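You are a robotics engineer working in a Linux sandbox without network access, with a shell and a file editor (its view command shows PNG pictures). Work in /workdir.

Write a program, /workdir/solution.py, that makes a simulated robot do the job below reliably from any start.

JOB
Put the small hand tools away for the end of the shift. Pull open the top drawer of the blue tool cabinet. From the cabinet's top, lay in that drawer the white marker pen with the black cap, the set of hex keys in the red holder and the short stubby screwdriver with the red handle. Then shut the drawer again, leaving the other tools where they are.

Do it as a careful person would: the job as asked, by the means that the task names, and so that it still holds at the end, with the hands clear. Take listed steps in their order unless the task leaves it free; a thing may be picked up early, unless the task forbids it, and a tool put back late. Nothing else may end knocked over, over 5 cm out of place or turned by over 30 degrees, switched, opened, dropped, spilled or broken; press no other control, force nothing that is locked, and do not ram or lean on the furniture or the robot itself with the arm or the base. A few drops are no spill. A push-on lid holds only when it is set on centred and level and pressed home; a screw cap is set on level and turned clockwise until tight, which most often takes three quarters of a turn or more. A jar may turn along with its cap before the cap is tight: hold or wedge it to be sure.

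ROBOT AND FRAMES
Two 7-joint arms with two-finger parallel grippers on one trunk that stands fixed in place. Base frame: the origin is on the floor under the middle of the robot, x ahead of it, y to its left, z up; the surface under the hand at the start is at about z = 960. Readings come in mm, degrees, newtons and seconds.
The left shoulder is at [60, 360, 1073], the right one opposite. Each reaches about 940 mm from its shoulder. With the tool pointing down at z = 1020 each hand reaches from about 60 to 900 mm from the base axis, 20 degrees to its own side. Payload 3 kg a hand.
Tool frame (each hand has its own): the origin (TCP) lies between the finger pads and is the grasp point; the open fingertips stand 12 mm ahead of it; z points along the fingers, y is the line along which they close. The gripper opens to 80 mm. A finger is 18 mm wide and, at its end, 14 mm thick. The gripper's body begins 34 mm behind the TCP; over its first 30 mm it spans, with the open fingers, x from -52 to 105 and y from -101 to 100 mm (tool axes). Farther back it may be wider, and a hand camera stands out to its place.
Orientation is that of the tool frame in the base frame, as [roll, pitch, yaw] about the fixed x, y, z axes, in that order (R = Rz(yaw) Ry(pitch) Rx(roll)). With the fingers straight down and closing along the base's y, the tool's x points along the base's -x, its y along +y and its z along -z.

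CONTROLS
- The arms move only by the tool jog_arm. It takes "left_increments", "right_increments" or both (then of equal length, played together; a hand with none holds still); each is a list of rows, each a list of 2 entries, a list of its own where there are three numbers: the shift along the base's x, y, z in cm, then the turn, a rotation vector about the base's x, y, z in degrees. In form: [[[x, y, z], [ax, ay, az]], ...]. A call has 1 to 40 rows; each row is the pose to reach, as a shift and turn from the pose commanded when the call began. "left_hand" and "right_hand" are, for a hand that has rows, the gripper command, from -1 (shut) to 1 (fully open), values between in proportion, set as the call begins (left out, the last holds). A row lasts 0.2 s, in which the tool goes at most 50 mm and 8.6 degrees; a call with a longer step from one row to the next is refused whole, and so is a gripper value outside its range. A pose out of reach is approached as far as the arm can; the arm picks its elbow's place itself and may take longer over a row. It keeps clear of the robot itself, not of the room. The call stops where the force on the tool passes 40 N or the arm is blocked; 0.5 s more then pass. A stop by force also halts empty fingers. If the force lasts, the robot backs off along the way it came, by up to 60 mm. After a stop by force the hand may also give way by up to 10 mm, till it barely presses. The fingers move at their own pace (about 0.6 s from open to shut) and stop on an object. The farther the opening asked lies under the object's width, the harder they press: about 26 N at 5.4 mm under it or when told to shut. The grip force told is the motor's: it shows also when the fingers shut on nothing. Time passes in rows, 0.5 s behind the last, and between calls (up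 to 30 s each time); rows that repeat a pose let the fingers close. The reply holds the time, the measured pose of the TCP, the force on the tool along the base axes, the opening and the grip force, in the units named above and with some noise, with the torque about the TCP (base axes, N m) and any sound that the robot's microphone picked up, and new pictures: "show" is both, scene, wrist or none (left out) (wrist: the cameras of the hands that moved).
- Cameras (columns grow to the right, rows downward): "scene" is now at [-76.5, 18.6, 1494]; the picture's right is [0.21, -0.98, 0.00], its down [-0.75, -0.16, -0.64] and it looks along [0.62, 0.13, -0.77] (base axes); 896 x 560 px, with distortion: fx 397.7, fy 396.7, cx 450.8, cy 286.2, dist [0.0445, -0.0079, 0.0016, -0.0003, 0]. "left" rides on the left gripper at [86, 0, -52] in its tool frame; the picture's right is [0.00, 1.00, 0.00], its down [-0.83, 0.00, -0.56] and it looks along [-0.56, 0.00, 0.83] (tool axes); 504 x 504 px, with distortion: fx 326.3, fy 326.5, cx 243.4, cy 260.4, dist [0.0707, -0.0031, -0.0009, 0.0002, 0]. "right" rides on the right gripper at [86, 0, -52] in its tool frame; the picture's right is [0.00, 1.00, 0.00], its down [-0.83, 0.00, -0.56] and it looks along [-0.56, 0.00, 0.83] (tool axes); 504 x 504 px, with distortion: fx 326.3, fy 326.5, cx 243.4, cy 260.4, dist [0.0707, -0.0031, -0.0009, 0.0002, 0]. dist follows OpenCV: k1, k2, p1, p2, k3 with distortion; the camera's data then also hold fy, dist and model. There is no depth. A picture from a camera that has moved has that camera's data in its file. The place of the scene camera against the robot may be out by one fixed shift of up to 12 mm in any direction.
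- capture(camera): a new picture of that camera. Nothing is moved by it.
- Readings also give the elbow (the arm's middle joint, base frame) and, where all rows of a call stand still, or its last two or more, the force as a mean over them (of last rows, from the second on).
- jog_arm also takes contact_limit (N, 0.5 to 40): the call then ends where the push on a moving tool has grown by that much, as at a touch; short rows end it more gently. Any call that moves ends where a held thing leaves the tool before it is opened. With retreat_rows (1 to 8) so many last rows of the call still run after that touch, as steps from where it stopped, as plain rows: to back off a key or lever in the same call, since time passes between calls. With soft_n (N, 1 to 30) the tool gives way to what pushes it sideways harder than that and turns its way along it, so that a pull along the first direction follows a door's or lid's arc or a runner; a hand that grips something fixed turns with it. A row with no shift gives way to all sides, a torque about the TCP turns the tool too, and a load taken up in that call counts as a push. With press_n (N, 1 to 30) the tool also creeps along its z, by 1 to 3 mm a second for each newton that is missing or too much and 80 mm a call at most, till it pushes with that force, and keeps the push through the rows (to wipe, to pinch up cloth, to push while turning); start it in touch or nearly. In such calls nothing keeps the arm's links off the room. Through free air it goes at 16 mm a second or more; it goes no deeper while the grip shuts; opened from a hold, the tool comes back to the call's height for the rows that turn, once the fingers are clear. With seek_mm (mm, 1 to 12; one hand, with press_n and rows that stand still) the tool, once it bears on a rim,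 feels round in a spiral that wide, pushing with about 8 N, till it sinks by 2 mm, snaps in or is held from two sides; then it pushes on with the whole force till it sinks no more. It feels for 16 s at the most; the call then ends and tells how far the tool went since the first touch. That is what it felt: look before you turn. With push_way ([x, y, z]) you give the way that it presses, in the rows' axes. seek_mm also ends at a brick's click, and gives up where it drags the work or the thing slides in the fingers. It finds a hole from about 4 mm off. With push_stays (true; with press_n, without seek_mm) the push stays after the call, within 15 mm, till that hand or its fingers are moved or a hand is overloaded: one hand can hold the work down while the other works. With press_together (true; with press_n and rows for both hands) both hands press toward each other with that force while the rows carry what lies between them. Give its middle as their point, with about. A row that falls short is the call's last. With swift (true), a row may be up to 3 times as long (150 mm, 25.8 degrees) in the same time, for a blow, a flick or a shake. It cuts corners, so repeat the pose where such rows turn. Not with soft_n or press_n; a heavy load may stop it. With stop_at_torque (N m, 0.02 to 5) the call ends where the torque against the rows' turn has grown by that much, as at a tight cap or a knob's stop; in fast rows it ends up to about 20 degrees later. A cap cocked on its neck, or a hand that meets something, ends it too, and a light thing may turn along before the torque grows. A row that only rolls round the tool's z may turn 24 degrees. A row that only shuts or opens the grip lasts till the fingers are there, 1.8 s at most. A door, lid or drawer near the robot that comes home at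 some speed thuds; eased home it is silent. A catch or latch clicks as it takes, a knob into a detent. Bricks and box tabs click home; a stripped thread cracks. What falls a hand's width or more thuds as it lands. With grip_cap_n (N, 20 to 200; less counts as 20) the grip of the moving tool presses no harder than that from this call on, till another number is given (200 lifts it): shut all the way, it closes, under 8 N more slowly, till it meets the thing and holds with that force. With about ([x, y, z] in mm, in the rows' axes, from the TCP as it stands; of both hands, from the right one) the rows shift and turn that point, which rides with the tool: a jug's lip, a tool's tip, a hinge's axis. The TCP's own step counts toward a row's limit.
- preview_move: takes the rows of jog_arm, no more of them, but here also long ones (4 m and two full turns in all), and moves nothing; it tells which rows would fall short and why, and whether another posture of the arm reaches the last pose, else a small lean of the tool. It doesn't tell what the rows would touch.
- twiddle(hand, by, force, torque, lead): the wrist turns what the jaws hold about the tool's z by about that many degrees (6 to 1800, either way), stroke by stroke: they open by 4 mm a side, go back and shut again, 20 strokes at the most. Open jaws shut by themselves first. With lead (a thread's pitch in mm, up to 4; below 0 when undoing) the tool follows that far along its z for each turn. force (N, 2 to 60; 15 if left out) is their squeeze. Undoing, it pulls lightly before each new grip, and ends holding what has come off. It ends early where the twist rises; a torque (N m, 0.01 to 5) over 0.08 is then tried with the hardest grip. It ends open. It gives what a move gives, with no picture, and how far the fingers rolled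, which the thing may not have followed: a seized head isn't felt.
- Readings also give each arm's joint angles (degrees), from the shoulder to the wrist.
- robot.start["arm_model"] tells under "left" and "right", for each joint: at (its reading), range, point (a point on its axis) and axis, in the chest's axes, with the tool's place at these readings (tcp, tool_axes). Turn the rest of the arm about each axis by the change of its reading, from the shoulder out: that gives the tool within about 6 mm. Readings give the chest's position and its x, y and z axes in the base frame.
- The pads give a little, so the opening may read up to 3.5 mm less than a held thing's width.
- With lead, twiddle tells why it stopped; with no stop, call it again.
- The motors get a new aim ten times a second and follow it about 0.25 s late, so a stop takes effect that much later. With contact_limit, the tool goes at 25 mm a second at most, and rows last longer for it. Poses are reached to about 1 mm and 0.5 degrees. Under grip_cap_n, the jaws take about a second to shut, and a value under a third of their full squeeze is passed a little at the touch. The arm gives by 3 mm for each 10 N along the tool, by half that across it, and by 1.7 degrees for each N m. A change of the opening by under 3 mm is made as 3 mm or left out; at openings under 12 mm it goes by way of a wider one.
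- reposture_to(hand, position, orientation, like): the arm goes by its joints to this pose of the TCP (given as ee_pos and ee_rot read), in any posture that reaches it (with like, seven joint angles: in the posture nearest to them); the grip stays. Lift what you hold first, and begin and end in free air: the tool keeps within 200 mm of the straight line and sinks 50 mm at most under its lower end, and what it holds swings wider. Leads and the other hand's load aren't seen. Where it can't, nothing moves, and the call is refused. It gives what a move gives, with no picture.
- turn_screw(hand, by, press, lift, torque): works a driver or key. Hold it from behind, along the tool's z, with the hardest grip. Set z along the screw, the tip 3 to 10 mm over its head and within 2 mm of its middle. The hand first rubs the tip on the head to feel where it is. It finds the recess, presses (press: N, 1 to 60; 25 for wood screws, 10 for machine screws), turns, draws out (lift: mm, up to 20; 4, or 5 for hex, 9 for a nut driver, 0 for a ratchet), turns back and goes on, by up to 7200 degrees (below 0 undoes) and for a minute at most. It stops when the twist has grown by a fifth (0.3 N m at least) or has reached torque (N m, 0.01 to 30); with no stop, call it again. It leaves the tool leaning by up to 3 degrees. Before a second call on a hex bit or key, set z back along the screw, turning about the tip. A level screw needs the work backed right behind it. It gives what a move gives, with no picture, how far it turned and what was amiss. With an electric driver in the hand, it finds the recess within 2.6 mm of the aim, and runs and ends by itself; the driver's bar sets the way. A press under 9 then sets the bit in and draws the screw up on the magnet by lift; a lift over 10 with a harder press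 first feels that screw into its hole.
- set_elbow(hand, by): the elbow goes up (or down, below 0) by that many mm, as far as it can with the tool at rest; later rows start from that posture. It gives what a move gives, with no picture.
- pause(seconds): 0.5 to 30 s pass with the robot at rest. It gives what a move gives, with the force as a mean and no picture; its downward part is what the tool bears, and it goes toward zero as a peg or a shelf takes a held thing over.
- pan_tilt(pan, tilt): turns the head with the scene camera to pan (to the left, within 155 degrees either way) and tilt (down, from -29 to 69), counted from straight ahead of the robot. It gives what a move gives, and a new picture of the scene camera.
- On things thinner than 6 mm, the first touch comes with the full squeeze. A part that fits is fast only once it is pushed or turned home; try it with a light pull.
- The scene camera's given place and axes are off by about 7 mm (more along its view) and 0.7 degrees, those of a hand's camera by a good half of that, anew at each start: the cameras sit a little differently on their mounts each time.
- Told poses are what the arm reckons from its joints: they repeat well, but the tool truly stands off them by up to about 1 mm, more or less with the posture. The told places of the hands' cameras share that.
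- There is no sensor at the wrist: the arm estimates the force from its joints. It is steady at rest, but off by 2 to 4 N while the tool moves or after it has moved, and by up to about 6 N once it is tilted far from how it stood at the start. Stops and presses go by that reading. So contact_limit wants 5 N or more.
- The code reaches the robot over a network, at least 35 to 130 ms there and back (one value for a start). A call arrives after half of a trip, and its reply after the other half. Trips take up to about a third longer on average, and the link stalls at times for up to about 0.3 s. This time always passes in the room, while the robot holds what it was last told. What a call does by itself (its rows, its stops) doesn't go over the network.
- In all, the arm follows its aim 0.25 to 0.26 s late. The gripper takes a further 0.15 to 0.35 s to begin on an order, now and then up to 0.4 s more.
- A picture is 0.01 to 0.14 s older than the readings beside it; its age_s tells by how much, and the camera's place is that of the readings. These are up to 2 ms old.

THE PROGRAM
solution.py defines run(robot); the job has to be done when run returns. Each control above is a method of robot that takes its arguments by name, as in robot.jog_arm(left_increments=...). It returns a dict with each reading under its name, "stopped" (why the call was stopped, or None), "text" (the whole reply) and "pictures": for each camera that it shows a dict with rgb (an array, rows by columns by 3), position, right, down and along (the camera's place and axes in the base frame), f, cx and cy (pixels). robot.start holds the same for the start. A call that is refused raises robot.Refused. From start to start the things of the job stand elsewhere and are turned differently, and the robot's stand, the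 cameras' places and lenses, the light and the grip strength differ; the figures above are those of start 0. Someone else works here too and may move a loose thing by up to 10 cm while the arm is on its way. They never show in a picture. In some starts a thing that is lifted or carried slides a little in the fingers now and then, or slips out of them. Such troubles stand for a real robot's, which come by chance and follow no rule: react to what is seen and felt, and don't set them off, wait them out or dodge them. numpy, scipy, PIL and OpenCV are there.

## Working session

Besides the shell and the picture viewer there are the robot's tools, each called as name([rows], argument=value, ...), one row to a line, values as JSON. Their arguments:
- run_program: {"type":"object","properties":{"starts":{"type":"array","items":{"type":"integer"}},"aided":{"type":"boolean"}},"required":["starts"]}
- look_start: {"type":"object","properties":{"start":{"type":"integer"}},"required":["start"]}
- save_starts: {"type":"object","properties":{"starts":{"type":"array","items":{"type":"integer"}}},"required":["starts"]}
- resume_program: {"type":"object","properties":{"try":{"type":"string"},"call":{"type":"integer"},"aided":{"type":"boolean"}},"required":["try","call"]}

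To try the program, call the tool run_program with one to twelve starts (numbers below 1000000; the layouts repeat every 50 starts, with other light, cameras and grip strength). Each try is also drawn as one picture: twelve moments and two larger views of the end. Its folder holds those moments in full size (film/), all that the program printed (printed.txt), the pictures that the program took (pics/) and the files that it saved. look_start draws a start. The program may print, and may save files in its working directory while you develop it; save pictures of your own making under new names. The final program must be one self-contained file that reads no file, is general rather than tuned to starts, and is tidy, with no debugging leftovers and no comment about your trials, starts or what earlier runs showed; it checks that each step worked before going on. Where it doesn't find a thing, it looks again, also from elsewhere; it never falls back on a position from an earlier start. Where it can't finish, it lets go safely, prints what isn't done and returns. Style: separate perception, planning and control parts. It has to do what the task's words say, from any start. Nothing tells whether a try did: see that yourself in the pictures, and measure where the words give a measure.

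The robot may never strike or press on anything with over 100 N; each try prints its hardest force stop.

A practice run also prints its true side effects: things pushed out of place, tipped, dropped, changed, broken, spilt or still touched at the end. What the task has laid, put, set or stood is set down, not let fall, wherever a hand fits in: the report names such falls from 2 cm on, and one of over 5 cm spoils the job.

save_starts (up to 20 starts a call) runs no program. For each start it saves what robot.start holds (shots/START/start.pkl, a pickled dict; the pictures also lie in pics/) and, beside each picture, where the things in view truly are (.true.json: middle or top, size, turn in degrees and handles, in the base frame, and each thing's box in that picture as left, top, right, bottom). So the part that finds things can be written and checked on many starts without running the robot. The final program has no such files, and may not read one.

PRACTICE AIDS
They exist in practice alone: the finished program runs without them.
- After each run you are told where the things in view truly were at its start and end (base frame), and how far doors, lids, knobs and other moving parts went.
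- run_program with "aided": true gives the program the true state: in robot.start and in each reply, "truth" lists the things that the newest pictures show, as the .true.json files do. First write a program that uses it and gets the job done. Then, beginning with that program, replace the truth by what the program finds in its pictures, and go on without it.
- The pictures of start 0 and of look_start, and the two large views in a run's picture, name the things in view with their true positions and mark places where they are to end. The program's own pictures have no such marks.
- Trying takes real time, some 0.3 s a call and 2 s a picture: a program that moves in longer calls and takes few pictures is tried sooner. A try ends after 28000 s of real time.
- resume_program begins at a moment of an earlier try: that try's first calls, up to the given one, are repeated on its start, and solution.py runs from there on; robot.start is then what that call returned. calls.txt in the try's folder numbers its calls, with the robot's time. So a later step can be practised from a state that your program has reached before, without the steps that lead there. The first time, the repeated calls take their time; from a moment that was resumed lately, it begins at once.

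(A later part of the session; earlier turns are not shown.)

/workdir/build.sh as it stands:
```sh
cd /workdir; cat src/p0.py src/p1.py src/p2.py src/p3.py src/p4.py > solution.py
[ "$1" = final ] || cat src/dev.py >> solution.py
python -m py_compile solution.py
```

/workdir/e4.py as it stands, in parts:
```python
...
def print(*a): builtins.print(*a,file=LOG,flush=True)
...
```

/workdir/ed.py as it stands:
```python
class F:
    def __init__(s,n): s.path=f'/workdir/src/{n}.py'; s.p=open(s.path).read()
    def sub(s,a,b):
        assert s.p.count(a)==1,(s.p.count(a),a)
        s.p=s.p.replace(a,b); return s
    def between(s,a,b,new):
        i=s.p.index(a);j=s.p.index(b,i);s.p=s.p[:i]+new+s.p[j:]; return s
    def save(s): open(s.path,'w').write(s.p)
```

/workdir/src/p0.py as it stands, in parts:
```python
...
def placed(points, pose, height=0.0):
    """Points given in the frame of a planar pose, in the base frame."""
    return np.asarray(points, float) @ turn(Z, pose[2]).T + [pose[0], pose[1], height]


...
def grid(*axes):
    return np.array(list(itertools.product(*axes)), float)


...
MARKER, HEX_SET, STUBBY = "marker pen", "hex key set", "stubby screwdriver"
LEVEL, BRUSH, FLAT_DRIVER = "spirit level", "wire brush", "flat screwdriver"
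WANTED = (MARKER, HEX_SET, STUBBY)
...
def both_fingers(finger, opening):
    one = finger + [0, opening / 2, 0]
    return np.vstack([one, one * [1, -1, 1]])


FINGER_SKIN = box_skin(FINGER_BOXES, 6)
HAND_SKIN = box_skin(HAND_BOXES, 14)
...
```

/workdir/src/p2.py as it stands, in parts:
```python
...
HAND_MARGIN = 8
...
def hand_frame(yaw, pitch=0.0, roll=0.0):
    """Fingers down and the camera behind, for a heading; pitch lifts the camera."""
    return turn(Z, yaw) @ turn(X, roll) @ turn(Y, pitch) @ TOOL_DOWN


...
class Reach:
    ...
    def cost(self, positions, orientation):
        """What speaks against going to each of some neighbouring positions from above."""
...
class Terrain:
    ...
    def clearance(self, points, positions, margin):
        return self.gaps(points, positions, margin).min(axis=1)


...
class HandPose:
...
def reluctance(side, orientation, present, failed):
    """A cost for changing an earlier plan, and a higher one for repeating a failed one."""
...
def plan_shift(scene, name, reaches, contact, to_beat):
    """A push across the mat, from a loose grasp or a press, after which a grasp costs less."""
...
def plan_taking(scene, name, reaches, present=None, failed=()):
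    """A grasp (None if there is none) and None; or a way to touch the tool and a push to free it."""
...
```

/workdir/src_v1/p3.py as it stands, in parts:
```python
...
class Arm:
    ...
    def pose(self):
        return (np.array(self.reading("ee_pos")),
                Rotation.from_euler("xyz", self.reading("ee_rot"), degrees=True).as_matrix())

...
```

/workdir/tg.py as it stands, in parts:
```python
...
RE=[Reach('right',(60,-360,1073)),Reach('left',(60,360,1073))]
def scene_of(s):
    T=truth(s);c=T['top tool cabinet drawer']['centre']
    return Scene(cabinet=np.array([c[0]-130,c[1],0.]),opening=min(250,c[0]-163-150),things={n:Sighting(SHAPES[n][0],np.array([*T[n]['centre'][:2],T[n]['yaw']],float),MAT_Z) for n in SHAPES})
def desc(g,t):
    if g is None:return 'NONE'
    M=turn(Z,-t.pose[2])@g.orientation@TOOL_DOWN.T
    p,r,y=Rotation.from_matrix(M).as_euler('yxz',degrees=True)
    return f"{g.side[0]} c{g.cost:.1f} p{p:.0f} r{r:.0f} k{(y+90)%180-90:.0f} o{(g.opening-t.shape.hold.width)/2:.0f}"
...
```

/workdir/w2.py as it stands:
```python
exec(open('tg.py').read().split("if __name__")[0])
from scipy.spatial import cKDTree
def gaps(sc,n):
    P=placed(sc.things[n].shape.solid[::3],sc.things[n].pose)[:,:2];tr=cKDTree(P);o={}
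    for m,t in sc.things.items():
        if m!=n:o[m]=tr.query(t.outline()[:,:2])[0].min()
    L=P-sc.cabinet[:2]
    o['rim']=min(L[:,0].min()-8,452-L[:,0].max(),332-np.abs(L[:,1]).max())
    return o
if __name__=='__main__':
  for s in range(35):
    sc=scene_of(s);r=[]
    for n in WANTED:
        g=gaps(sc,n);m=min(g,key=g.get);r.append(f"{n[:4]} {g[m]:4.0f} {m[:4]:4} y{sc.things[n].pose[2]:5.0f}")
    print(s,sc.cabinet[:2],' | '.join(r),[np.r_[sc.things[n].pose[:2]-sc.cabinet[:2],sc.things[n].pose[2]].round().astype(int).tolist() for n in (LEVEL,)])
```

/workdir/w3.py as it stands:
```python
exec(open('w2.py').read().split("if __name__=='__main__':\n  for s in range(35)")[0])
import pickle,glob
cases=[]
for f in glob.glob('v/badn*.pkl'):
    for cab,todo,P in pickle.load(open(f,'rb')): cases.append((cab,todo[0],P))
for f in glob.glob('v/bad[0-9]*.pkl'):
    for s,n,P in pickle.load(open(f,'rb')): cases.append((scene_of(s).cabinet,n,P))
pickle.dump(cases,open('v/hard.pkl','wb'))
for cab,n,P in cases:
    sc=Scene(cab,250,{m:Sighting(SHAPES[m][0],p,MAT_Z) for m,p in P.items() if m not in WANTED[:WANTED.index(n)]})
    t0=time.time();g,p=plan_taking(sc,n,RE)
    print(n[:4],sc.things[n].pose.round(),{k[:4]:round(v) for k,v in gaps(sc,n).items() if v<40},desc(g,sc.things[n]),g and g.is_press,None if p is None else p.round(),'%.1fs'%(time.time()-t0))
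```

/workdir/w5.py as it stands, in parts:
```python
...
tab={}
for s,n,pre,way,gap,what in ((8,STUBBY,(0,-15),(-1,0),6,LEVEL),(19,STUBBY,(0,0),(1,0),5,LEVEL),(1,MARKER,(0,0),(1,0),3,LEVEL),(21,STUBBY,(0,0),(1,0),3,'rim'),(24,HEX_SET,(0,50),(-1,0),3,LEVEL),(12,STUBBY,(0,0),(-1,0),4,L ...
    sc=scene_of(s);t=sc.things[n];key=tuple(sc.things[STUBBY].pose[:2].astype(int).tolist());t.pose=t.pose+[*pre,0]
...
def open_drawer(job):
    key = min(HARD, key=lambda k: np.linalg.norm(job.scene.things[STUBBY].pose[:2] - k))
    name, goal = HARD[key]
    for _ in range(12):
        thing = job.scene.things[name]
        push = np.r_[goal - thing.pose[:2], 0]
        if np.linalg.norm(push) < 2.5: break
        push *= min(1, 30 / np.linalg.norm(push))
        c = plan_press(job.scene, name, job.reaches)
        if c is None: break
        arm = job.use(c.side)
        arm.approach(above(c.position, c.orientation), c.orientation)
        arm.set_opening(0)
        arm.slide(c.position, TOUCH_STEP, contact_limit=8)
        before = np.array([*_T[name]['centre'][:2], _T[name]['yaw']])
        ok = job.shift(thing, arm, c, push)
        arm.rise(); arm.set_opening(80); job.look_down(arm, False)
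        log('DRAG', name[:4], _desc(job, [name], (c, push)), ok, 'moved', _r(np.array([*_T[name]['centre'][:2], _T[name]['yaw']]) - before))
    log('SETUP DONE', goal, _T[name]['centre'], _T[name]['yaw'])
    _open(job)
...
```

run_program(starts=[8,19,1,21,24,12], aided=true)

```text
start 8: the program ran to its end; ended at 554 s after 253 calls; force stops 0; side effects: none; picture: runs/028_start8/film.png
truly, at the start (base frame, mm): top tool cabinet drawer middle [521.0, 50.0, 872.0], slid to 0.0 (shut 0.0, open 375.0); marker pen middle [484.0, -132.0, 969.0], turned 45.0 degrees; hex key set middle [605.0, -155.0, 974.0], turned 111.0 degrees; stubby screwdriver middle [738.0, 9.0, 976.0], turned -81.0 degrees; wire brush middle [438.0, 126.0, 980.0], turned -83.0 degrees; spirit level middle [605.0, 149.0, 986.0], turned -83.0 degrees; hex key middle [459.0, 348.0, 962.0], turned 7.0 degrees; flat screwdriver middle [714.0, 193.0, 975.0], turned -95.0 degrees
truly, at the end (base frame, mm): top tool cabinet drawer middle [521.0, 50.0, 872.0], slid to -0.0 (shut 0.0, open 375.0); marker pen middle [501.0, 51.0, 861.0], turned 0.0 degrees; hex key set middle [496.0, 134.0, 866.0], turned -180.0 degrees; stubby screwdriver middle [487.0, -7.0, 866.0], turned 175.0 degrees; hex key middle [459.0, 348.0, 962.0], turned 7.0 degrees
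truly, parts that move: top tool cabinet drawer slides from 0 (shut) to 375 (open) mm: 0 at the start, 0 to 200.3 on the way, -0 at the end; second tool cabinet drawer slides from 0 (shut) to 375 (open) mm: 0 at the start, 0 to 0 on the way, 0 at the end; third tool cabinet drawer slides from 0 (shut) to 375 (open) mm: 0 at the start, 0 to 0 on the way, 0 at the end; fourth tool cabinet drawer slides from 0 (shut) to 375 (open) mm: 0 at the start, 0 to 0 on the way, 0 at the end
The three tools are in the shut drawer.

start 19: the program ran to its end; ended at 402 s after 168 calls; force stops 0; side effects: none; picture: runs/028_start19/film.png
truly, at the start (base frame, mm): top tool cabinet drawer middle [621.0, 0.0, 872.0], slid to 0.0 (shut 0.0, open 375.0); marker pen middle [625.0, -185.0, 969.0], turned 83.0 degrees; hex key set middle [732.0, -263.0, 974.0], turned -83.0 degrees; stubby screwdriver middle [696.0, -19.0, 976.0], turned 95.0 degrees; hex key middle [559.0, 298.0, 962.0], turned 7.0 degrees; wire brush middle [538.0, 76.0, 980.0], turned -82.0 degrees; spirit level middle [773.0, 99.0, 986.0], turned -83.0 degrees; flat screwdriver middle [882.0, 143.0, 975.0], turned -95.0 degrees
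truly, at the end (base frame, mm): top tool cabinet drawer middle [621.0, 0.0, 872.0], slid to -0.0 (shut 0.0, open 375.0); marker pen middle [626.0, 1.0, 861.0], turned 0.0 degrees; hex key set middle [640.0, -102.0, 866.0], turned -180.0 degrees; stubby screwdriver middle [669.0, 82.0, 868.0], turned -9.0 degrees; hex key middle [559.0, 298.0, 962.0], turned 7.0 degrees
truly, parts that move: top tool cabinet drawer slides from 0 (shut) to 375 (open) mm: 0 at the start, 0 to 249.3 on the way, -0 at the end; second tool cabinet drawer slides from 0 (shut) to 375 (open) mm: 0 at the start, 0 to 0 on the way, 0 at the end; third tool cabinet drawer slides from 0 (shut) to 375 (open) mm: 0 at the start, 0 to 0 on the way, 0 at the end; fourth tool cabinet drawer slides from 0 (shut) to 375 (open) mm: 0 at the start, 0 to 0 on the way, 0 at the end
The three tools are in the shut drawer.

start 1: the program ran to its end; ended at 338 s after 129 calls; force stops 0; side effects: none; picture: runs/028_start1/film.png
truly, at the start (base frame, mm): top tool cabinet drawer middle [571.0, 50.0, 872.0], slid to 0.0 (shut 0.0, open 375.0); marker pen middle [588.0, 18.0, 969.0], turned -94.0 degrees; hex key set middle [659.0, -202.0, 974.0], turned 66.0 degrees; stubby screwdriver middle [787.0, -4.0, 976.0], turned 1.0 degrees; spirit level middle [688.0, 115.0, 986.0], turned -83.0 degrees; flat screwdriver middle [797.0, 159.0, 975.0], turned -95.0 degrees; hex key middle [509.0, 348.0, 962.0], turned 7.0 degrees; wire brush middle [488.0, 126.0, 980.0], turned -83.0 degrees; second tool cabinet drawer middle [571.0, 50.0, 779.0], slid to 0.0 (shut 0.0, open 375.0)
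truly, at the end (base frame, mm): top tool cabinet drawer middle [571.0, 50.0, 872.0], slid to -0.0 (shut 0.0, open 375.0); marker pen middle [692.0, 20.0, 969.0], turned -83.0 degrees; hex key set middle [551.0, 50.0, 866.0], turned 0.0 degrees; stubby screwdriver middle [619.0, -32.0, 869.0], turned 0.0 degrees; hex key middle [509.0, 348.0, 962.0], turned 7.0 degrees
truly, parts that move: top tool cabinet drawer slides from 0 (shut) to 375 (open) mm: 0 at the start, 0 to 248.8 on the way, -0 at the end; second tool cabinet drawer slides from 0 (shut) to 375 (open) mm: 0 at the start, 0 to 0 on the way, 0 at the end; third tool cabinet drawer slides from 0 (shut) to 375 (open) mm: 0 at the start, 0 to 0 on the way, 0 at the end; fourth tool cabinet drawer slides from 0 (shut) to 375 (open) mm: 0 at the start, 0 to 0 on the way, 0 at the end
Not done: the marker pen is not in the drawer (no hand can get at it)

start 21: the program ran to its end; ended at 722 s after 315 calls; force stops 0; side effects: none; picture: runs/028_start21/film.png
truly, at the start (base frame, mm): top tool cabinet drawer middle [621.0, 100.0, 872.0], slid to 0.0 (shut 0.0, open 375.0); marker pen middle [544.0, -144.0, 969.0], turned -66.0 degrees; hex key set middle [691.0, -141.0, 974.0], turned -104.0 degrees; stubby screwdriver middle [868.0, -49.0, 976.0], turned -108.0 degrees; wire brush middle [538.0, 176.0, 980.0], turned -83.0 degrees; spirit level middle [683.0, 199.0, 986.0], turned -83.0 degrees; hex key middle [559.0, 398.0, 962.0], turned 7.0 degrees; flat screwdriver middle [792.0, 243.0, 975.0], turned -95.0 degrees
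truly, at the end (base frame, mm): top tool cabinet drawer middle [621.0, 100.0, 872.0], slid to -0.0 (shut 0.0, open 375.0); marker pen middle [624.0, 103.0, 861.0], turned 180.0 degrees; hex key set middle [609.0, 1.0, 866.0], turned 180.0 degrees; stubby screwdriver middle [615.0, 191.0, 869.0], turned -2.0 degrees; hex key middle [559.0, 398.0, 962.0], turned 7.0 degrees
truly, parts that move: top tool cabinet drawer slides from 0 (shut) to 375 (open) mm: 0 at the start, 0 to 249.1 on the way, -0 at the end; second tool cabinet drawer slides from 0 (shut) to 375 (open) mm: 0 at the start, 0 to 0 on the way, 0 at the end; third tool cabinet drawer slides from 0 (shut) to 375 (open) mm: 0 at the start, 0 to 0 on the way, 0 at the end; fourth tool cabinet drawer slides from 0 (shut) to 375 (open) mm: 0 at the start, 0 to 0 on the way, 0 at the end
The three tools are in the shut drawer.

start 24: the program ran to its end; ended at 340 s after 148 calls; force stops 0; side effects: none; picture: runs/028_start24/film.png
truly, at the start (base frame, mm): top tool cabinet drawer middle [571.0, 0.0, 872.0], slid to 0.0 (shut 0.0, open 375.0); marker pen middle [575.0, -212.0, 969.0], turned -161.0 degrees; hex key set middle [726.0, -112.0, 974.0], turned 82.0 degrees; stubby screwdriver middle [832.0, -191.0, 976.0], turned -161.0 degrees; spirit level middle [645.0, 99.0, 986.0], turned -83.0 degrees; wire brush middle [488.0, 76.0, 980.0], turned -82.0 degrees; flat screwdriver middle [754.0, 143.0, 975.0], turned -95.0 degrees; hex key middle [509.0, 298.0, 962.0], turned 7.0 degrees
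truly, at the end (base frame, mm): top tool cabinet drawer middle [571.0, 0.0, 872.0], slid to -0.0 (shut 0.0, open 375.0); marker pen middle [575.0, 2.0, 861.0], turned -180.0 degrees; hex key set middle [582.0, 90.0, 866.0], turned 0.0 degrees; stubby screwdriver middle [598.0, -93.0, 869.0], turned 2.0 degrees; hex key middle [509.0, 298.0, 962.0], turned 7.0 degrees
truly, parts that move: top tool cabinet drawer slides from 0 (shut) to 375 (open) mm: 0 at the start, 0 to 248.1 on the way, -0 at the end; second tool cabinet drawer slides from 0 (shut) to 375 (open) mm: 0 at the start, 0 to 0 on the way, 0 at the end; third tool cabinet drawer slides from 0 (shut) to 375 (open) mm: 0 at the start, 0 to 0 on the way, 0 at the end; fourth tool cabinet drawer slides from 0 (shut) to 375 (open) mm: 0 at the start, 0 to 0 on the way, 0 at the end
The three tools are in the shut drawer.

start 12: the program ran to its end; ended at 496 s after 233 calls; force stops 0; side effects: none; picture: runs/028_start12/film.png
truly, at the start (base frame, mm): top tool cabinet drawer middle [521.0, 100.0, 872.0], slid to 0.0 (shut 0.0, open 375.0); marker pen middle [421.0, -93.0, 969.0], turned 92.0 degrees; hex key set middle [774.0, -144.0, 974.0], turned -21.0 degrees; stubby screwdriver middle [688.0, 65.0, 976.0], turned -105.0 degrees; flat screwdriver middle [679.0, 243.0, 975.0], turned -95.0 degrees; spirit level middle [570.0, 199.0, 986.0], turned -83.0 degrees; hex key middle [459.0, 398.0, 962.0], turned 7.0 degrees; wire brush middle [438.0, 176.0, 980.0], turned -83.0 degrees
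truly, at the end (base frame, mm): top tool cabinet drawer middle [521.0, 100.0, 872.0], slid to -0.0 (shut 0.0, open 375.0); marker pen middle [501.0, 98.0, 861.0], turned 0.0 degrees; hex key set middle [496.0, 14.0, 866.0], turned -180.0 degrees; stubby screwdriver middle [490.0, -58.0, 861.0], turned 178.0 degrees; hex key middle [459.0, 398.0, 962.0], turned 7.0 degrees
truly, parts that move: top tool cabinet drawer slides from 0 (shut) to 375 (open) mm: 0 at the start, 0 to 200.2 on the way, -0 at the end; second tool cabinet drawer slides from 0 (shut) to 375 (open) mm: 0 at the start, 0 to 0 on the way, 0 at the end; third tool cabinet drawer slides from 0 (shut) to 375 (open) mm: 0 at the start, 0 to 0 on the way, 0 at the end; fourth tool cabinet drawer slides from 0 (shut) to 375 (open) mm: 0 at the start, 0 to 0 on the way, 0 at the end
The three tools are in the shut drawer.
```

```bash
cd /workdir && for s in 1 8 21; do echo == $s; grep -E "^(DRAG|SETUP|PLAN|BOT|PUT_AWAY|LOWER)" runs/028_start$s/log.txt | uniq | cut -c1-130; done
```

```text
== 1
DRAG mark left c1.1 p0 r0 k59 gap-9 at[589.1, 16.0, 990.5] push[30, 2, 0] True moved [16, 2, 0]
DRAG mark left c1.2 p0 r0 k59 gap-9 at[603.4, 21.1, 990.5] push[30, -1, 0] True moved [15, 0, 1]
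DRAG mark left c1.2 p0 r0 k60 gap-9 at[617.1, 21.3, 990.5] push[30, -1, 0] True moved [56, -1, 5]
DRAG mark left c1.2 p0 r0 k60 gap-9 at[647.3, 20.4, 990.5] push[19, 0, 0] True moved [17, 1, 5]
SETUP DONE [666.0, 18.0] [692.0, 20.0, 969.0] -83.0
PLAN left c1.3 p0 r0 k-90 gap-9 at[666.0, 19.9, 990.5] push[-74, -67, 0]
PUT_AWAY marker pen
PLAN left c1.3 p0 r0 k-90 gap-9 at[666.0, 19.9, 990.5] push[-74, -67, 0]
PLAN NONE
PLAN right c1.3 p14 r0 k0 gap14 at[658.0, -206.3, 979.4] pushNone
PUT_AWAY hex key set
PLAN right c1.3 p14 r0 k0 gap14 at[658.0, -206.3, 979.4] pushNone
PLAN right c1.3 p14 r0 k0 gap14 at[659.5, -201.5, 979.4] pushNone
BOT10 hex  True m0.84 s0.85 d[-1, -2, -1] e[1, 2]
LOWER -0.0
PLAN left c6.3 p-7 r-6 k12 gap14 at[762.9, -7.1, 980.9] pushNone
PUT_AWAY stubby screwdriver
PLAN left c6.3 p-7 r-6 k12 gap14 at[762.9, -7.1, 980.9] pushNone
BOT13 stub True m0.34 s1.00 d[-1, -3, -3] e[-3, -7]
LOWER 0.2
PUT_AWAY marker pen
PLAN NONE
PUT_AWAY marker pen
PLAN NONE
== 8
DRAG stub left c1.4 p0 r0 k46 gap-18 at[733.0, 37.9, 1005.5] push[-29, -6, 0] True moved [-7, -2, -1]
DRAG stub left c1.4 p0 r0 k43 gap-18 at[726.4, 34.1, 1005.5] push[-29, -6, 0] True moved [-13, -3, -2]
DRAG stub left c1.4 p0 r0 k41 gap-18 at[715.8, 30.4, 1005.5] push[-30, -5, 0] True moved [-10, -3, 2]
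DRAG stub left c1.3 p0 r0 k44 gap-18 at[705.5, 28.0, 1005.5] push[-30, -4, 0] True moved [-10, -3, 2]
DRAG stub left c1.3 p0 r0 k40 gap-18 at[695.7, 24.1, 1005.5] push[-30, -3, 0] True moved [-9, -2, 8]
DRAG stub left c1.3 p0 r0 k45 gap-18 at[681.6, 21.3, 1005.5] push[-30, -2, 0] True moved [-12, -11, 4]
DRAG stub left c1.3 p0 r0 k30 gap-18 at[652.6, 17.0, 1005.5] push[-4, 2, 0] True moved [0, 0, 0]
SETUP DONE [659.0, -6.0] [677.0, -14.0, 973.0] -68.0
PLAN right c1.0 p14 r0 k0 gap14 at[483.7, -131.6, 975.9] pushNone
PUT_AWAY marker pen
PLAN right c1.0 p14 r0 k0 gap14 at[483.7, -131.6, 975.9] pushNone
PLAN right c1.0 p14 r0 k0 gap14 at[482.7, -134.2, 975.9] pushNone
BOT10 mark True m0.64 s1.00 d[-1, 0, 1] e[0, -1]
PLAN left c1.4 p14 r0 k0 gap14 at[482.2, -135.4, 975.9] pushNone
PLAN left c1.4 p14 r0 k0 gap14 at[483.6, -132.4, 975.9] pushNone
BOT13 mark False m-0.22 s0.65 d[6, 6, 2] e[-44, -36]
PLAN right c1.4 p14 r0 k0 gap14 at[518.2, -100.9, 975.9] pushNone
PLAN right c1.4 p14 r0 k0 gap14 at[516.6, -103.6, 975.9] pushNone
BOT16 mark True m0.64 s1.00 d[1, -2, -1] e[-2, 1]
LOWER -0.1
PLAN right c1.3 p14 r0 k0 gap14 at[607.6, -156.5, 979.4] pushNone
PUT_AWAY hex key set
PLAN right c1.3 p14 r0 k0 gap14 at[607.6, -156.5, 979.4] pushNone
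PLAN right c1.3 p14 r0 k0 gap14 at[605.4, -157.9, 979.4] pushNone
BOT19 hex  True m0.73 s0.84 d[0, 1, 1] e[0, -1]
LOWER 0.1
PLAN right c1.3 p0 r0 k-90 gap-18 at[648.0, 18.2, 1005.5] push[55, 24, 0]
PUT_AWAY stubby screwdriver
PLAN right c1.3 p0 r0 k-90 gap-18 at[648.0, 18.2, 1005.5] push[55, 24, 0]
PLAN left c11.2 p7 r18 k36 gap10 at[671.1, 10.6, 989.2] push[33, 50, 0]
PLAN left c12.4 p7 r12 k36 gap7 at[669.3, 12.6, 993.4] push[33, 50, 0]
BOT25 stub True m0.33 s0.88 d[1, 2, -5] e[-2, 0]
PLAN left c4.7 p-0 r-6 k0 gap7 at[686.1, 15.5, 980.0] pushNone
PLAN right c3.7 p14 r-6 k0 gap7 at[685.0, 23.1, 985.8] push[10, 3, 0]
PLAN right c4.5 p14 r-6 k0 gap7 at[685.5, 15.1, 985.8] push[10, 2, 0]
BOT31 stub True m0.84 s1.00 d[0, -1, -1] e[-1, -1]
PLAN right c4.0 p-7 r6 k0 gap10 at[692.0, 24.0, 980.7] pushNone
PLAN right c3.6 p0 r6 k0 gap10 at[693.3, 20.4, 977.5] pushNone
BOT34 stub True m0.86 s1.00 d[-1, -1, 4] e[-1, -1]
PLAN right c2.3 p-7 r0 k0 gap14 at[735.1, 11.6, 978.3] pushNone
PLAN right c2.3 p-7 r0 k-0 gap14 at[736.0, 11.0, 978.3] pushNone
BOT37 stub True m0.82 s1.00 d[0, 0, -2] e[4, -1]
LOWER 1.2
== 21
DRAG stub right c3.6 p42 r0 k-68 gap-18 at[875.0, -24.0, 1008.3] push[30, 0, 0] True moved [15, -6, 9]
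DRAG stub right c3.8 p49 r0 k-79 gap-18 at[882.0, -27.4, 1008.0] push[30, 4, 0] True moved [13, -3, 5]
DRAG stub right c4.1 p49 r0 k-72 gap-18 at[893.8, -30.5, 1008.0] push[19, 8, 0] True moved [12, -2, 1]
DRAG stub right c4.4 p56 r0 k-62 gap-18 at[904.5, -34.3, 1007.5] push[8, 10, 0] True moved [0, 0, 2]
DRAG stub right c4.3 p56 r0 k-77 gap-18 at[902.2, -32.4, 1007.5] push[9, 9, 0] False moved [1, 0, 1]
DRAG stub right c4.2 p56 r0 k-79 gap-18 at[902.7, -33.0, 1007.5] push[8, 10, 0] False moved [0, 0, 0]
DRAG stub right c4.2 p56 r0 k-73 gap-18 at[902.1, -33.2, 1007.5] push[7, 10, 0] False moved [0, 0, 1]
DRAG stub right c4.2 p56 r0 k-75 gap-18 at[902.3, -33.2, 1007.5] push[8, 10, 0] True moved [1, 0, 1]
DRAG stub right c4.3 p56 r-0 k-76 gap-18 at[903.7, -32.9, 1007.5] push[6, 10, 0] True moved [0, 0, 1]
DRAG stub right c4.2 p56 r0 k-77 gap-18 at[902.6, -33.2, 1007.5] push[7, 10, 0] True moved [1, 0, 1]
DRAG stub right c4.2 p56 r0 k-75 gap-18 at[903.6, -33.5, 1007.5] push[5, 10, 0] False moved [0, 0, 0]
DRAG stub right c4.2 p56 r0 k-78 gap-18 at[903.3, -33.2, 1007.5] push[5, 10, 0] True moved [1, 0, 2]
SETUP DONE [913.0, -49.0] [912.0, -59.0, 973.0] -83.0
PLAN right c1.2 p14 r0 k0 gap14 at[546.2, -140.5, 975.9] pushNone
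PUT_AWAY marker pen
PLAN right c1.2 p14 r0 k0 gap14 at[546.2, -140.5, 975.9] pushNone
PLAN right c1.2 p14 r0 k0 gap10 at[544.1, -142.0, 975.9] pushNone
BOT15 mark True m0.64 s0.58 d[2, -3, -4] e[1, 0]
LOWER -0.1
PLAN right c1.4 p14 r0 k0 gap14 at[691.7, -138.1, 979.4] pushNone
PUT_AWAY hex key set
PLAN right c1.4 p14 r0 k0 gap14 at[691.7, -138.1, 979.4] pushNone
PLAN right c1.6 p14 r0 k0 gap14 at[705.2, -132.0, 979.4] pushNone
BOT18 hex  True m0.54 s0.64 d[0, 0, -1] e[0, 1]
LOWER 0.3
PLAN right c4.2 p56 r0 k-75 gap-18 at[903.3, -33.5, 1007.5] push[-100, -2, 0]
PUT_AWAY stubby screwdriver
PLAN right c4.2 p56 r0 k-75 gap-18 at[903.3, -33.5, 1007.5] push[-100, -2, 0]
PLAN right c4.2 p56 r0 k-75 gap-18 at[902.2, -33.8, 1007.5] push[-100, -6, 0]
BOT21 stub True m0.95 s0.06 d[-1, 1, -1] e[-3, 0]
PLAN right c11.7 p42 r24 k-12 gap14 at[889.8, -39.7, 992.9] push[-60, 7, 0]
PLAN right c11.6 p42 r24 k-12 gap14 at[889.1, -41.1, 992.9] push[-60, 6, 0]
BOT24 stub True m0.84 s0.92 d[3, 0, 2] e[-4, -1]
PLAN right c8.0 p14 r24 k0 gap14 at[858.0, -40.2, 992.4] push[-59, -12, 0]
PLAN right c8.1 p14 r24 k0 gap14 at[859.2, -40.0, 992.4] push[-59, -12, 0]
BOT27 stub True m0.83 s1.00 d[0, 1, 2] e[1, 1]
PLAN right c5.5 p14 r18 k0 gap14 at[838.2, -46.5, 989.2] push[-58, -14, 0]
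PLAN right c5.6 p14 r18 k0 gap14 at[838.8, -46.8, 989.2] push[-59, -11, 0]
BOT30 stub True m0.91 s0.95 d[5, -1, 5] e[3, -1]
PLAN right c5.0 p14 r-18 k0 gap14 at[826.1, -50.9, 989.2] push[-33, -11, 0]
PLAN right c5.5 p7 r-18 k0 gap14 at[827.8, -47.5, 988.6] push[-58, -15, 0]
PLAN left c5.6 p-28 r6 k0 gap14 at[812.1, -55.6, 982.0] pushNone
PLAN left c5.7 p-28 r6 k0 gap14 at[808.9, -59.0, 982.0] pushNone
PLAN left c7.7 p14 r0 k36 gap19 at[773.5, 7.5, 989.9] push[19, 30, 0]
PLAN left c7.1 p14 r0 k36 gap19 at[771.3, 13.3, 989.9] push[15, 32, 0]
PLAN left c7.9 p-21 r-12 k0 gap10 at[787.8, 46.3, 984.1] pushNone
LOWER 0.7
```

```bash
cd /workdir && grep -E "^(SEE|DRAG|SETUP)" runs/028_start1/log.txt | head -14 | cut -c1-200; cat sh1.py; python sh1.py 028/1/3 028/1/4 028/1/6
```

```text
SEE0 survey top spir e[-3, -1, 180] m0.92 | wire e[1, 2, 1] m0.86 s0.9 | hex  e[0, -2, 0] m0.93 | stub e[-2, -3, 4] m0.71 | flat e[-2, -3, 0] m0.82 | mark e[1, -4, -1] m0.79 12.1s cab [438.8, 47.8, -0
SEE1 update top spir e[-3, -1, 180] m0.92 | wire e[1, 2, 1] m0.86 s0.9 | flat e[-2, -3, 0] m0.82 | mark e[-1, -1, 0] m0.80 0.6s cab [442.2, 48.2, -0.1]
DRAG mark left c1.1 p0 r0 k59 gap-9 at[589.1, 16.0, 990.5] push[30, 2, 0] True moved [16, 2, 0]
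SEE2 update top spir e[-3, -1, 180] m0.92 | wire e[1, 2, 1] m0.86 s0.9 | flat e[-2, -3, 0] m0.82 | mark e[-2, -1, 0] m0.82 0.5s cab [442.2, 47.2, -0.1]
DRAG mark left c1.2 p0 r0 k59 gap-9 at[603.4, 21.1, 990.5] push[30, -1, 0] True moved [15, 0, 1]
SEE3 update top spir e[-3, -1, 180] m0.92 | wire e[1, 2, 1] m0.86 s0.9 | flat e[-2, -3, 0] m0.82 0.3s cab [442.8, 47.2, -0.1]
DRAG mark left c1.2 p0 r0 k60 gap-9 at[617.1, 21.3, 990.5] push[30, -1, 0] True moved [56, -1, 5]
SEE4 update top spir e[-12, -2, 178] m0.92 | wire e[1, 2, 1] m0.86 s0.9 | flat e[-2, -3, 0] m0.82 0.7s cab [442.8, 48.8, -0.1]
DRAG mark left c1.2 p0 r0 k60 gap-9 at[647.3, 20.4, 990.5] push[19, 0, 0] True moved [17, 1, 5]
SETUP DONE [666.0, 18.0] [692.0, 20.0, 969.0] -83.0
SEE5 update drawer 252  0.0s cab [442.8, 48.8, -0.1]
SEE6 update top spir e[-12, -2, 178] m0.92 | wire e[1, 2, 1] m0.86 s0.9 | flat e[-2, -3, 0] m0.82 | mark:- 0.6s cab [443.8, 49.8, -0.1]
SEEK marker pen
SEE7 update drawer 252 mark:- 0.0s cab [443.8, 49.8, -0.1]
exec(open('rp.py').read())
ims=[]
for a in sys.argv[1:]:
    run,s,i=map(int,a.split('/'));r=rec(run,s)[i];v=views_of(r)[-1]
    im=(255*(v.rgb[...,::-1]/255)**(1/1.4)).astype(np.uint8).copy()
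    ims.append(label(cv2.resize(im,(420,420)),f"{a} {r['kind']}"))
sheet(ims,3)
```

View /workdir/v/a.png

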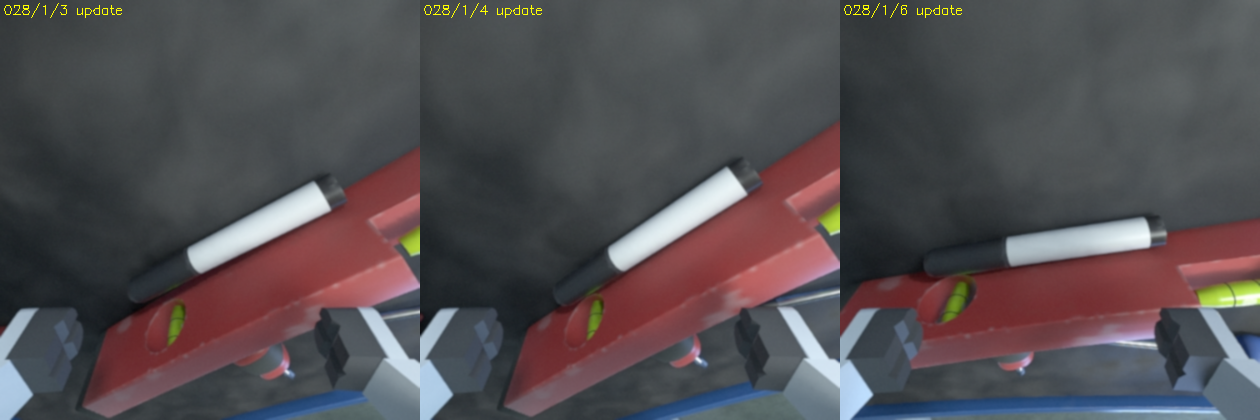

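```bash
cd /workdir && python - <<'E'
from ed import F
f=F('p2')
f.between('    place = min(hold.places, key=hold.places.get)\n','def plan_shift(','''    asides = np.array([0, -2, 2, -4, 4, -6, 6])
    backs = placed(grid([min(hold.places, key=hold.places.get)], asides, [2 * hold.height]),
                   thing.pose, thing.support)
    best = None
    for skew, pitch, reach in itertools.product(range(0, 360, 15), range(-14, 57, 7), reaches):
        orientation = hand_frame(thing.pose[2] + skew, pitch)
        fingers = both_fingers(FINGER_SKIN, 0) @ orientation.T
        positions = backs - fingers[fingers[:, 2] < fingers[:, 2].min() + 0.1].mean(axis=0)
        costs = (0.04 * abs(pitch) + 0.3 * np.abs(asides) + reach.cost(positions, orientation)
                 + reluctance(reach.side, orientation, present, failed))
        if costs.min() < (np.inf if best is None else best.cost):
            costs[(others.clearance(fingers, positions, 2) < 3)
                  | (others.clearance(HAND_SKIN @ orientation.T, positions, HAND_MARGIN) < 6)] = np.inf
        if costs.min() < (np.inf if best is None else best.cost):
            best = HandPose(reach.side, positions[costs.argmin()], orientation, 0.0, costs.min())
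    return best


''')
f.save()
f=F('p4')
f.sub("                if thing.seen > 0.4:\n","                if thing.seen > 0.4 or grasp.is_press:  # a hemmed-in tool may not show from here\n")
f.save()
E
python w3.py; cat > w6.py <<'E'
exec(open('w2.py').read().split("if __name__=='__main__':\n  for s in range(35)")[0])
for n in WANTED:
  for side in (-1,1):
    for over in (-2,0,2):
        sc=scene_of(1);L=sc.things[LEVEL]
        for m in WANTED:
            if m!=n: del sc.things[m]
        t=sc.things[n];w={MARKER:9,HEX_SET:17.5,STUBBY:17.5}[n]
        t.pose=np.r_[placed([[120,side*(11+w+over),0]],L.pose)[0,:2],L.pose[2]]
        g,p=plan_taking(sc,n,RE)
        print(n[:4],side,over,t.pose.round(),desc(g,t),g and g.is_press,None if p is None else p.round())
E
python w6.py
```

```text
stub [842. -29. 125.] {'spir': 30} r c3.8 p28 r0 k75 o-18 True [ 34. -49.   0.] 4.9s
stub [ 909.   85. -101.] {'flat': 37, 'rim': 11} NONE None None 4.4s
stub [915.  80. -83.] {'flat': 34, 'rim': 14} l c3.8 p49 r-0 k-90 o-18 True [-22. -27.   0.] 4.8s
stub [749. -31. -95.] {'spir': 18} r c1.9 p-14 r0 k-60 o-18 True [ 65. -76.   0.] 6.2s
stub [670. -44. -71.] {'spir': 5} r c1.3 p0 r0 k-75 o-18 True [ 33. -94.   0.] 4.6s
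stub [ 911.  -55. -110.] {'rim': 3} r c5.0 p56 r0 k-60 o-18 True [-91. -43.   0.] 4.0s
mark -1 -2 [685.  -6. -83.] r c2.3 p7 r0 k-90 o-9 True [-99. -12.   0.]
mark -1 0 [683.  -7. -83.] r c1.7 p7 r0 k-90 o-9 True [-99. -12.   0.]
mark -1 2 [681.  -7. -83.] r c1.7 p7 r0 k-90 o-9 True [-99. -12.   0.]
mark 1 -2 [720.  -2. -83.] r c2.3 p-7 r0 k-90 o-9 True [ 79. -62.   0.]
mark 1 0 [722.  -2. -83.] r c1.7 p-7 r0 k-90 o-9 True [ 79. -62.   0.]
mark 1 2 [724.  -1. -83.] r c1.7 p-7 r0 k-90 o-9 True [ 79. -62.   0.]
hex  -1 -2 [676.  -7. -83.] r c1.4 p0 r0 k-90 o-18 True [-99. -12.   0.]
hex  -1 0 [674.  -8. -83.] r c1.4 p0 r0 k-90 o-18 True [-99. -12.   0.]
hex  -1 2 [672.  -8. -83.] r c1.3 p0 r0 k-75 o-18 True [-99. -12.   0.]
hex  1 -2 [729.  -1. -83.] r c1.7 p-7 r0 k-75 o-18 True [35.  4.  0.]
hex  1 0 [731.  -1. -83.] r c1.7 p-7 r0 k-75 o-18 True [35.  4.  0.]
hex  1 2 [733.  -0. -83.] l c1.7 p-7 r-0 k60 o-18 True [35.  4.  0.]
stub -1 -2 [676.  -7. -83.] l c1.3 p0 r0 k75 o-18 True [-62. -79.   0.]
stub -1 0 [674.  -8. -83.] l c1.3 p0 r0 k75 o-18 True [-47.  37.   0.]
stub -1 2 [672.  -8. -83.] l c1.3 p0 r0 k60 o-18 True [-47.  37.   0.]
stub 1 -2 [729.  -1. -83.] l c1.4 p0 r0 k75 o-18 True [35.  4.  0.]
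stub 1 0 [731.  -1. -83.] l c1.4 p0 r0 k75 o-18 True [35.  4.  0.]
stub 1 2 [733.  -0. -83.] l c1.4 p0 r0 k60 o-18 True [35.  4.  0.]
```

```bash
cd /workdir && python - <<'E'
s=open('w5.py').read()
i=s.index('for s,n,pre');j=s.index('\n',i)
s=s[:i]+"for s,n,pre,way,gap,what in ((1,MARKER,(0,0),(1,0),1,LEVEL),(15,MARKER,(0,50),(1,0),1,LEVEL),(26,STUBBY,(0,0),(1,0),2,'rim'),(29,MARKER,(0,0),(1,0),1,LEVEL),(17,STUBBY,(0,0),(1,0),2,'rim')):"+s[j:]
s=s.replace("for _ in range(12)","for _ in range(7)")
open('w5.py','w').write(s)
E
python w5.py; sh build.sh; cat x2.py >> solution.py
```

```text
1 mark [668.  18. -94.] r c1.3 p0 r0 k-60 o-9 True [-99.75640503   6.97564737   0.        ]
15 mark [612.  28. -95.] l c1.2 p0 r0 k-90 o-9 True [-76.60444431 -64.27876097   0.        ]
26 stub [ 876. -124.   84.] r c8.9 p-28 r-6 k-12 o14 False None
29 mark [672.  23.  65.] r c5.3 p0 r-8 k0 o10 False None
17 stub [872.  -7. -95.] r c9.6 p42 r24 k0 o14 False [-34.86681443   3.050451    -0.        ]
```

run_program(starts=[1,65,76,79,67], aided=true)

```text
start 1: the program ran to its end; ended at 439 s after 173 calls; force stops 0; side effects: none; picture: runs/029_start1/film.png
truly, at the start (base frame, mm): top tool cabinet drawer middle [571.0, 50.0, 872.0], slid to 0.0 (shut 0.0, open 375.0); marker pen middle [588.0, 18.0, 969.0], turned -94.0 degrees; hex key set middle [659.0, -202.0, 974.0], turned 66.0 degrees; stubby screwdriver middle [787.0, -4.0, 976.0], turned 1.0 degrees; spirit level middle [688.0, 115.0, 986.0], turned -83.0 degrees; flat screwdriver middle [797.0, 159.0, 975.0], turned -95.0 degrees; hex key middle [509.0, 348.0, 962.0], turned 7.0 degrees; wire brush middle [488.0, 126.0, 980.0], turned -83.0 degrees; second tool cabinet drawer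 middle [571.0, 50.0, 779.0], slid to 0.0 (shut 0.0, open 375.0)
truly, at the end (base frame, mm): top tool cabinet drawer middle [571.0, 50.0, 872.0], slid to -0.0 (shut 0.0, open 375.0); marker pen middle [596.0, 56.0, 862.0], turned 179.0 degrees; hex key set middle [582.0, -52.0, 866.0], turned -1.0 degrees; stubby screwdriver middle [631.0, 137.0, 869.0], turned 1.0 degrees; hex key middle [509.0, 348.0, 962.0], turned 7.0 degrees
truly, parts that move: top tool cabinet drawer slides from 0 (shut) to 375 (open) mm: 0 at the start, 0 to 249.1 on the way, -0 at the end; second tool cabinet drawer slides from 0 (shut) to 375 (open) mm: 0 at the start, 0 to 0 on the way, 0 at the end; third tool cabinet drawer slides from 0 (shut) to 375 (open) mm: 0 at the start, 0 to 0 on the way, 0 at the end; fourth tool cabinet drawer slides from 0 (shut) to 375 (open) mm: 0 at the start, 0 to 0 on the way, 0 at the end
The three tools are in the shut drawer.

start 65: the program ran to its end; ended at 451 s after 165 calls; force stops 0; side effects: none; picture: runs/029_start65/film.png
truly, at the start (base frame, mm): top tool cabinet drawer middle [571.0, 50.0, 872.0], slid to 0.0 (shut 0.0, open 375.0); marker pen middle [550.0, -22.0, 969.0], turned -95.0 degrees; hex key set middle [745.0, -92.0, 974.0], turned -1.0 degrees; stubby screwdriver middle [770.0, 14.0, 976.0], turned 2.0 degrees; wire brush middle [488.0, 126.0, 980.0], turned -83.0 degrees; spirit level middle [629.0, 149.0, 986.0], turned -83.0 degrees; hex key middle [509.0, 348.0, 962.0], turned 7.0 degrees; flat screwdriver middle [738.0, 193.0, 975.0], turned -95.0 degrees; second tool cabinet drawer middle [571.0, 50.0, 779.0], slid to 0.0 (shut 0.0, open 375.0)
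truly, at the end (base frame, mm): top tool cabinet drawer middle [571.0, 50.0, 872.0], slid to -0.0 (shut 0.0, open 375.0); marker pen middle [572.0, 81.0, 862.0], turned 0.0 degrees; hex key set middle [580.0, -20.0, 866.0], turned 180.0 degrees; stubby screwdriver middle [574.0, 180.0, 869.0], turned 180.0 degrees; hex key middle [509.0, 348.0, 962.0], turned 7.0 degrees
truly, parts that move: top tool cabinet drawer slides from 0 (shut) to 375 (open) mm: 0 at the start, 0 to 248.8 on the way, -0 at the end; second tool cabinet drawer slides from 0 (shut) to 375 (open) mm: 0 at the start, 0 to 0 on the way, 0 at the end; third tool cabinet drawer slides from 0 (shut) to 375 (open) mm: 0 at the start, 0 to 0 on the way, 0 at the end; fourth tool cabinet drawer slides from 0 (shut) to 375 (open) mm: 0 at the start, 0 to 0 on the way, 0 at the end
The three tools are in the shut drawer.

start 76: the program ran to its end; ended at 352 s after 159 calls; force stops 1, the hardest at 40 N; side effects: none; picture: runs/029_start76/film.png
truly, at the start (base frame, mm): top tool cabinet drawer middle [571.0, 100.0, 872.0], slid to 0.0 (shut 0.0, open 375.0); marker pen middle [628.0, -170.0, 969.0], turned 163.0 degrees; hex key set middle [770.0, -175.0, 974.0], turned -90.0 degrees; stubby screwdriver middle [848.0, -124.0, 976.0], turned 84.0 degrees; wire brush middle [488.0, 176.0, 980.0], turned -82.0 degrees; hex key middle [509.0, 398.0, 962.0], turned 7.0 degrees; spirit level middle [688.0, 164.0, 986.0], turned -83.0 degrees; flat screwdriver middle [797.0, 208.0, 975.0], turned -95.0 degrees
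truly, at the end (base frame, mm): top tool cabinet drawer middle [571.0, 100.0, 872.0], slid to -0.0 (shut 0.0, open 375.0); marker pen middle [574.0, 101.0, 861.0], turned -180.0 degrees; hex key set middle [563.0, -2.0, 866.0], turned 180.0 degrees; stubby screwdriver middle [628.0, 174.0, 868.0], turned -7.0 degrees; hex key middle [509.0, 398.0, 962.0], turned 7.0 degrees
truly, parts that move: top tool cabinet drawer slides from 0 (shut) to 375 (open) mm: 0 at the start, 0 to 249 on the way, -0 at the end; second tool cabinet drawer slides from 0 (shut) to 375 (open) mm: 0 at the start, 0 to 0 on the way, 0 at the end; third tool cabinet drawer slides from 0 (shut) to 375 (open) mm: 0 at the start, 0 to 0 on the way, 0 at the end; fourth tool cabinet drawer slides from 0 (shut) to 375 (open) mm: 0 at the start, 0 to 0 on the way, 0 at the end
The three tools are in the shut drawer.

start 79: the program ran to its end; ended at 464 s after 206 calls; force stops 0; side effects: none; picture: runs/029_start79/film.png
truly, at the start (base frame, mm): top tool cabinet drawer middle [571.0, 50.0, 872.0], slid to 0.0 (shut 0.0, open 375.0); marker pen middle [610.0, 23.0, 969.0], turned 65.0 degrees; hex key set middle [817.0, -205.0, 974.0], turned 74.0 degrees; stubby screwdriver middle [844.0, -14.0, 976.0], turned -117.0 degrees; hex key middle [509.0, 348.0, 962.0], turned 7.0 degrees; wire brush middle [488.0, 126.0, 980.0], turned -82.0 degrees; spirit level middle [711.0, 149.0, 986.0], turned -83.0 degrees; flat screwdriver middle [820.0, 193.0, 975.0], turned -95.0 degrees
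truly, at the end (base frame, mm): top tool cabinet drawer middle [571.0, 50.0, 872.0], slid to -0.0 (shut 0.0, open 375.0); marker pen middle [577.0, 49.0, 862.0], turned -179.0 degrees; hex key set middle [602.0, 148.0, 866.0], turned 0.0 degrees; stubby screwdriver middle [599.0, -50.0, 869.0], turned 6.0 degrees; hex key middle [509.0, 348.0, 962.0], turned 7.0 degrees
truly, parts that move: top tool cabinet drawer slides from 0 (shut) to 375 (open) mm: 0 at the start, 0 to 248 on the way, -0 at the end; second tool cabinet drawer slides from 0 (shut) to 375 (open) mm: 0 at the start, 0 to 0 on the way, 0 at the end; third tool cabinet drawer slides from 0 (shut) to 375 (open) mm: 0 at the start, 0 to 0 on the way, 0 at the end; fourth tool cabinet drawer slides from 0 (shut) to 375 (open) mm: 0 at the start, 0 to 0 on the way, 0 at the end
The three tools are in the shut drawer.

start 67: the program ran to its end; ended at 479 s after 211 calls; force stops 0; side effects: none; picture: runs/029_start67/film.png
truly, at the start (base frame, mm): top tool cabinet drawer middle [571.0, 0.0, 872.0], slid to 0.0 (shut 0.0, open 375.0); marker pen middle [541.0, -314.0, 969.0], turned 174.0 degrees; hex key set middle [793.0, -233.0, 974.0], turned -127.0 degrees; stubby screwdriver middle [844.0, -7.0, 976.0], turned -95.0 degrees; wire brush middle [488.0, 76.0, 980.0], turned -83.0 degrees; spirit level middle [649.0, 99.0, 986.0], turned -83.0 degrees; hex key middle [509.0, 298.0, 962.0], turned 7.0 degrees; flat screwdriver middle [759.0, 143.0, 975.0], turned -95.0 degrees
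truly, at the end (base frame, mm): top tool cabinet drawer middle [571.0, 0.0, 872.0], slid to -0.0 (shut 0.0, open 375.0); marker pen middle [571.0, 2.0, 861.0], turned -180.0 degrees; hex key set middle [588.0, 104.0, 866.0], turned 180.0 degrees; stubby screwdriver middle [540.0, -94.0, 869.0], turned 174.0 degrees; hex key middle [509.0, 298.0, 962.0], turned 7.0 degrees
truly, parts that move: top tool cabinet drawer slides from 0 (shut) to 375 (open) mm: 0 at the start, 0 to 248.7 on the way, -0 at the end; second tool cabinet drawer slides from 0 (shut) to 375 (open) mm: 0 at the start, 0 to 0 on the way, 0 at the end; third tool cabinet drawer slides from 0 (shut) to 375 (open) mm: 0 at the start, 0 to 0 on the way, 0 at the end; fourth tool cabinet drawer slides from 0 (shut) to 375 (open) mm: 0 at the start, 0 to 0 on the way, 0 at the end
The three tools are in the shut drawer.
```

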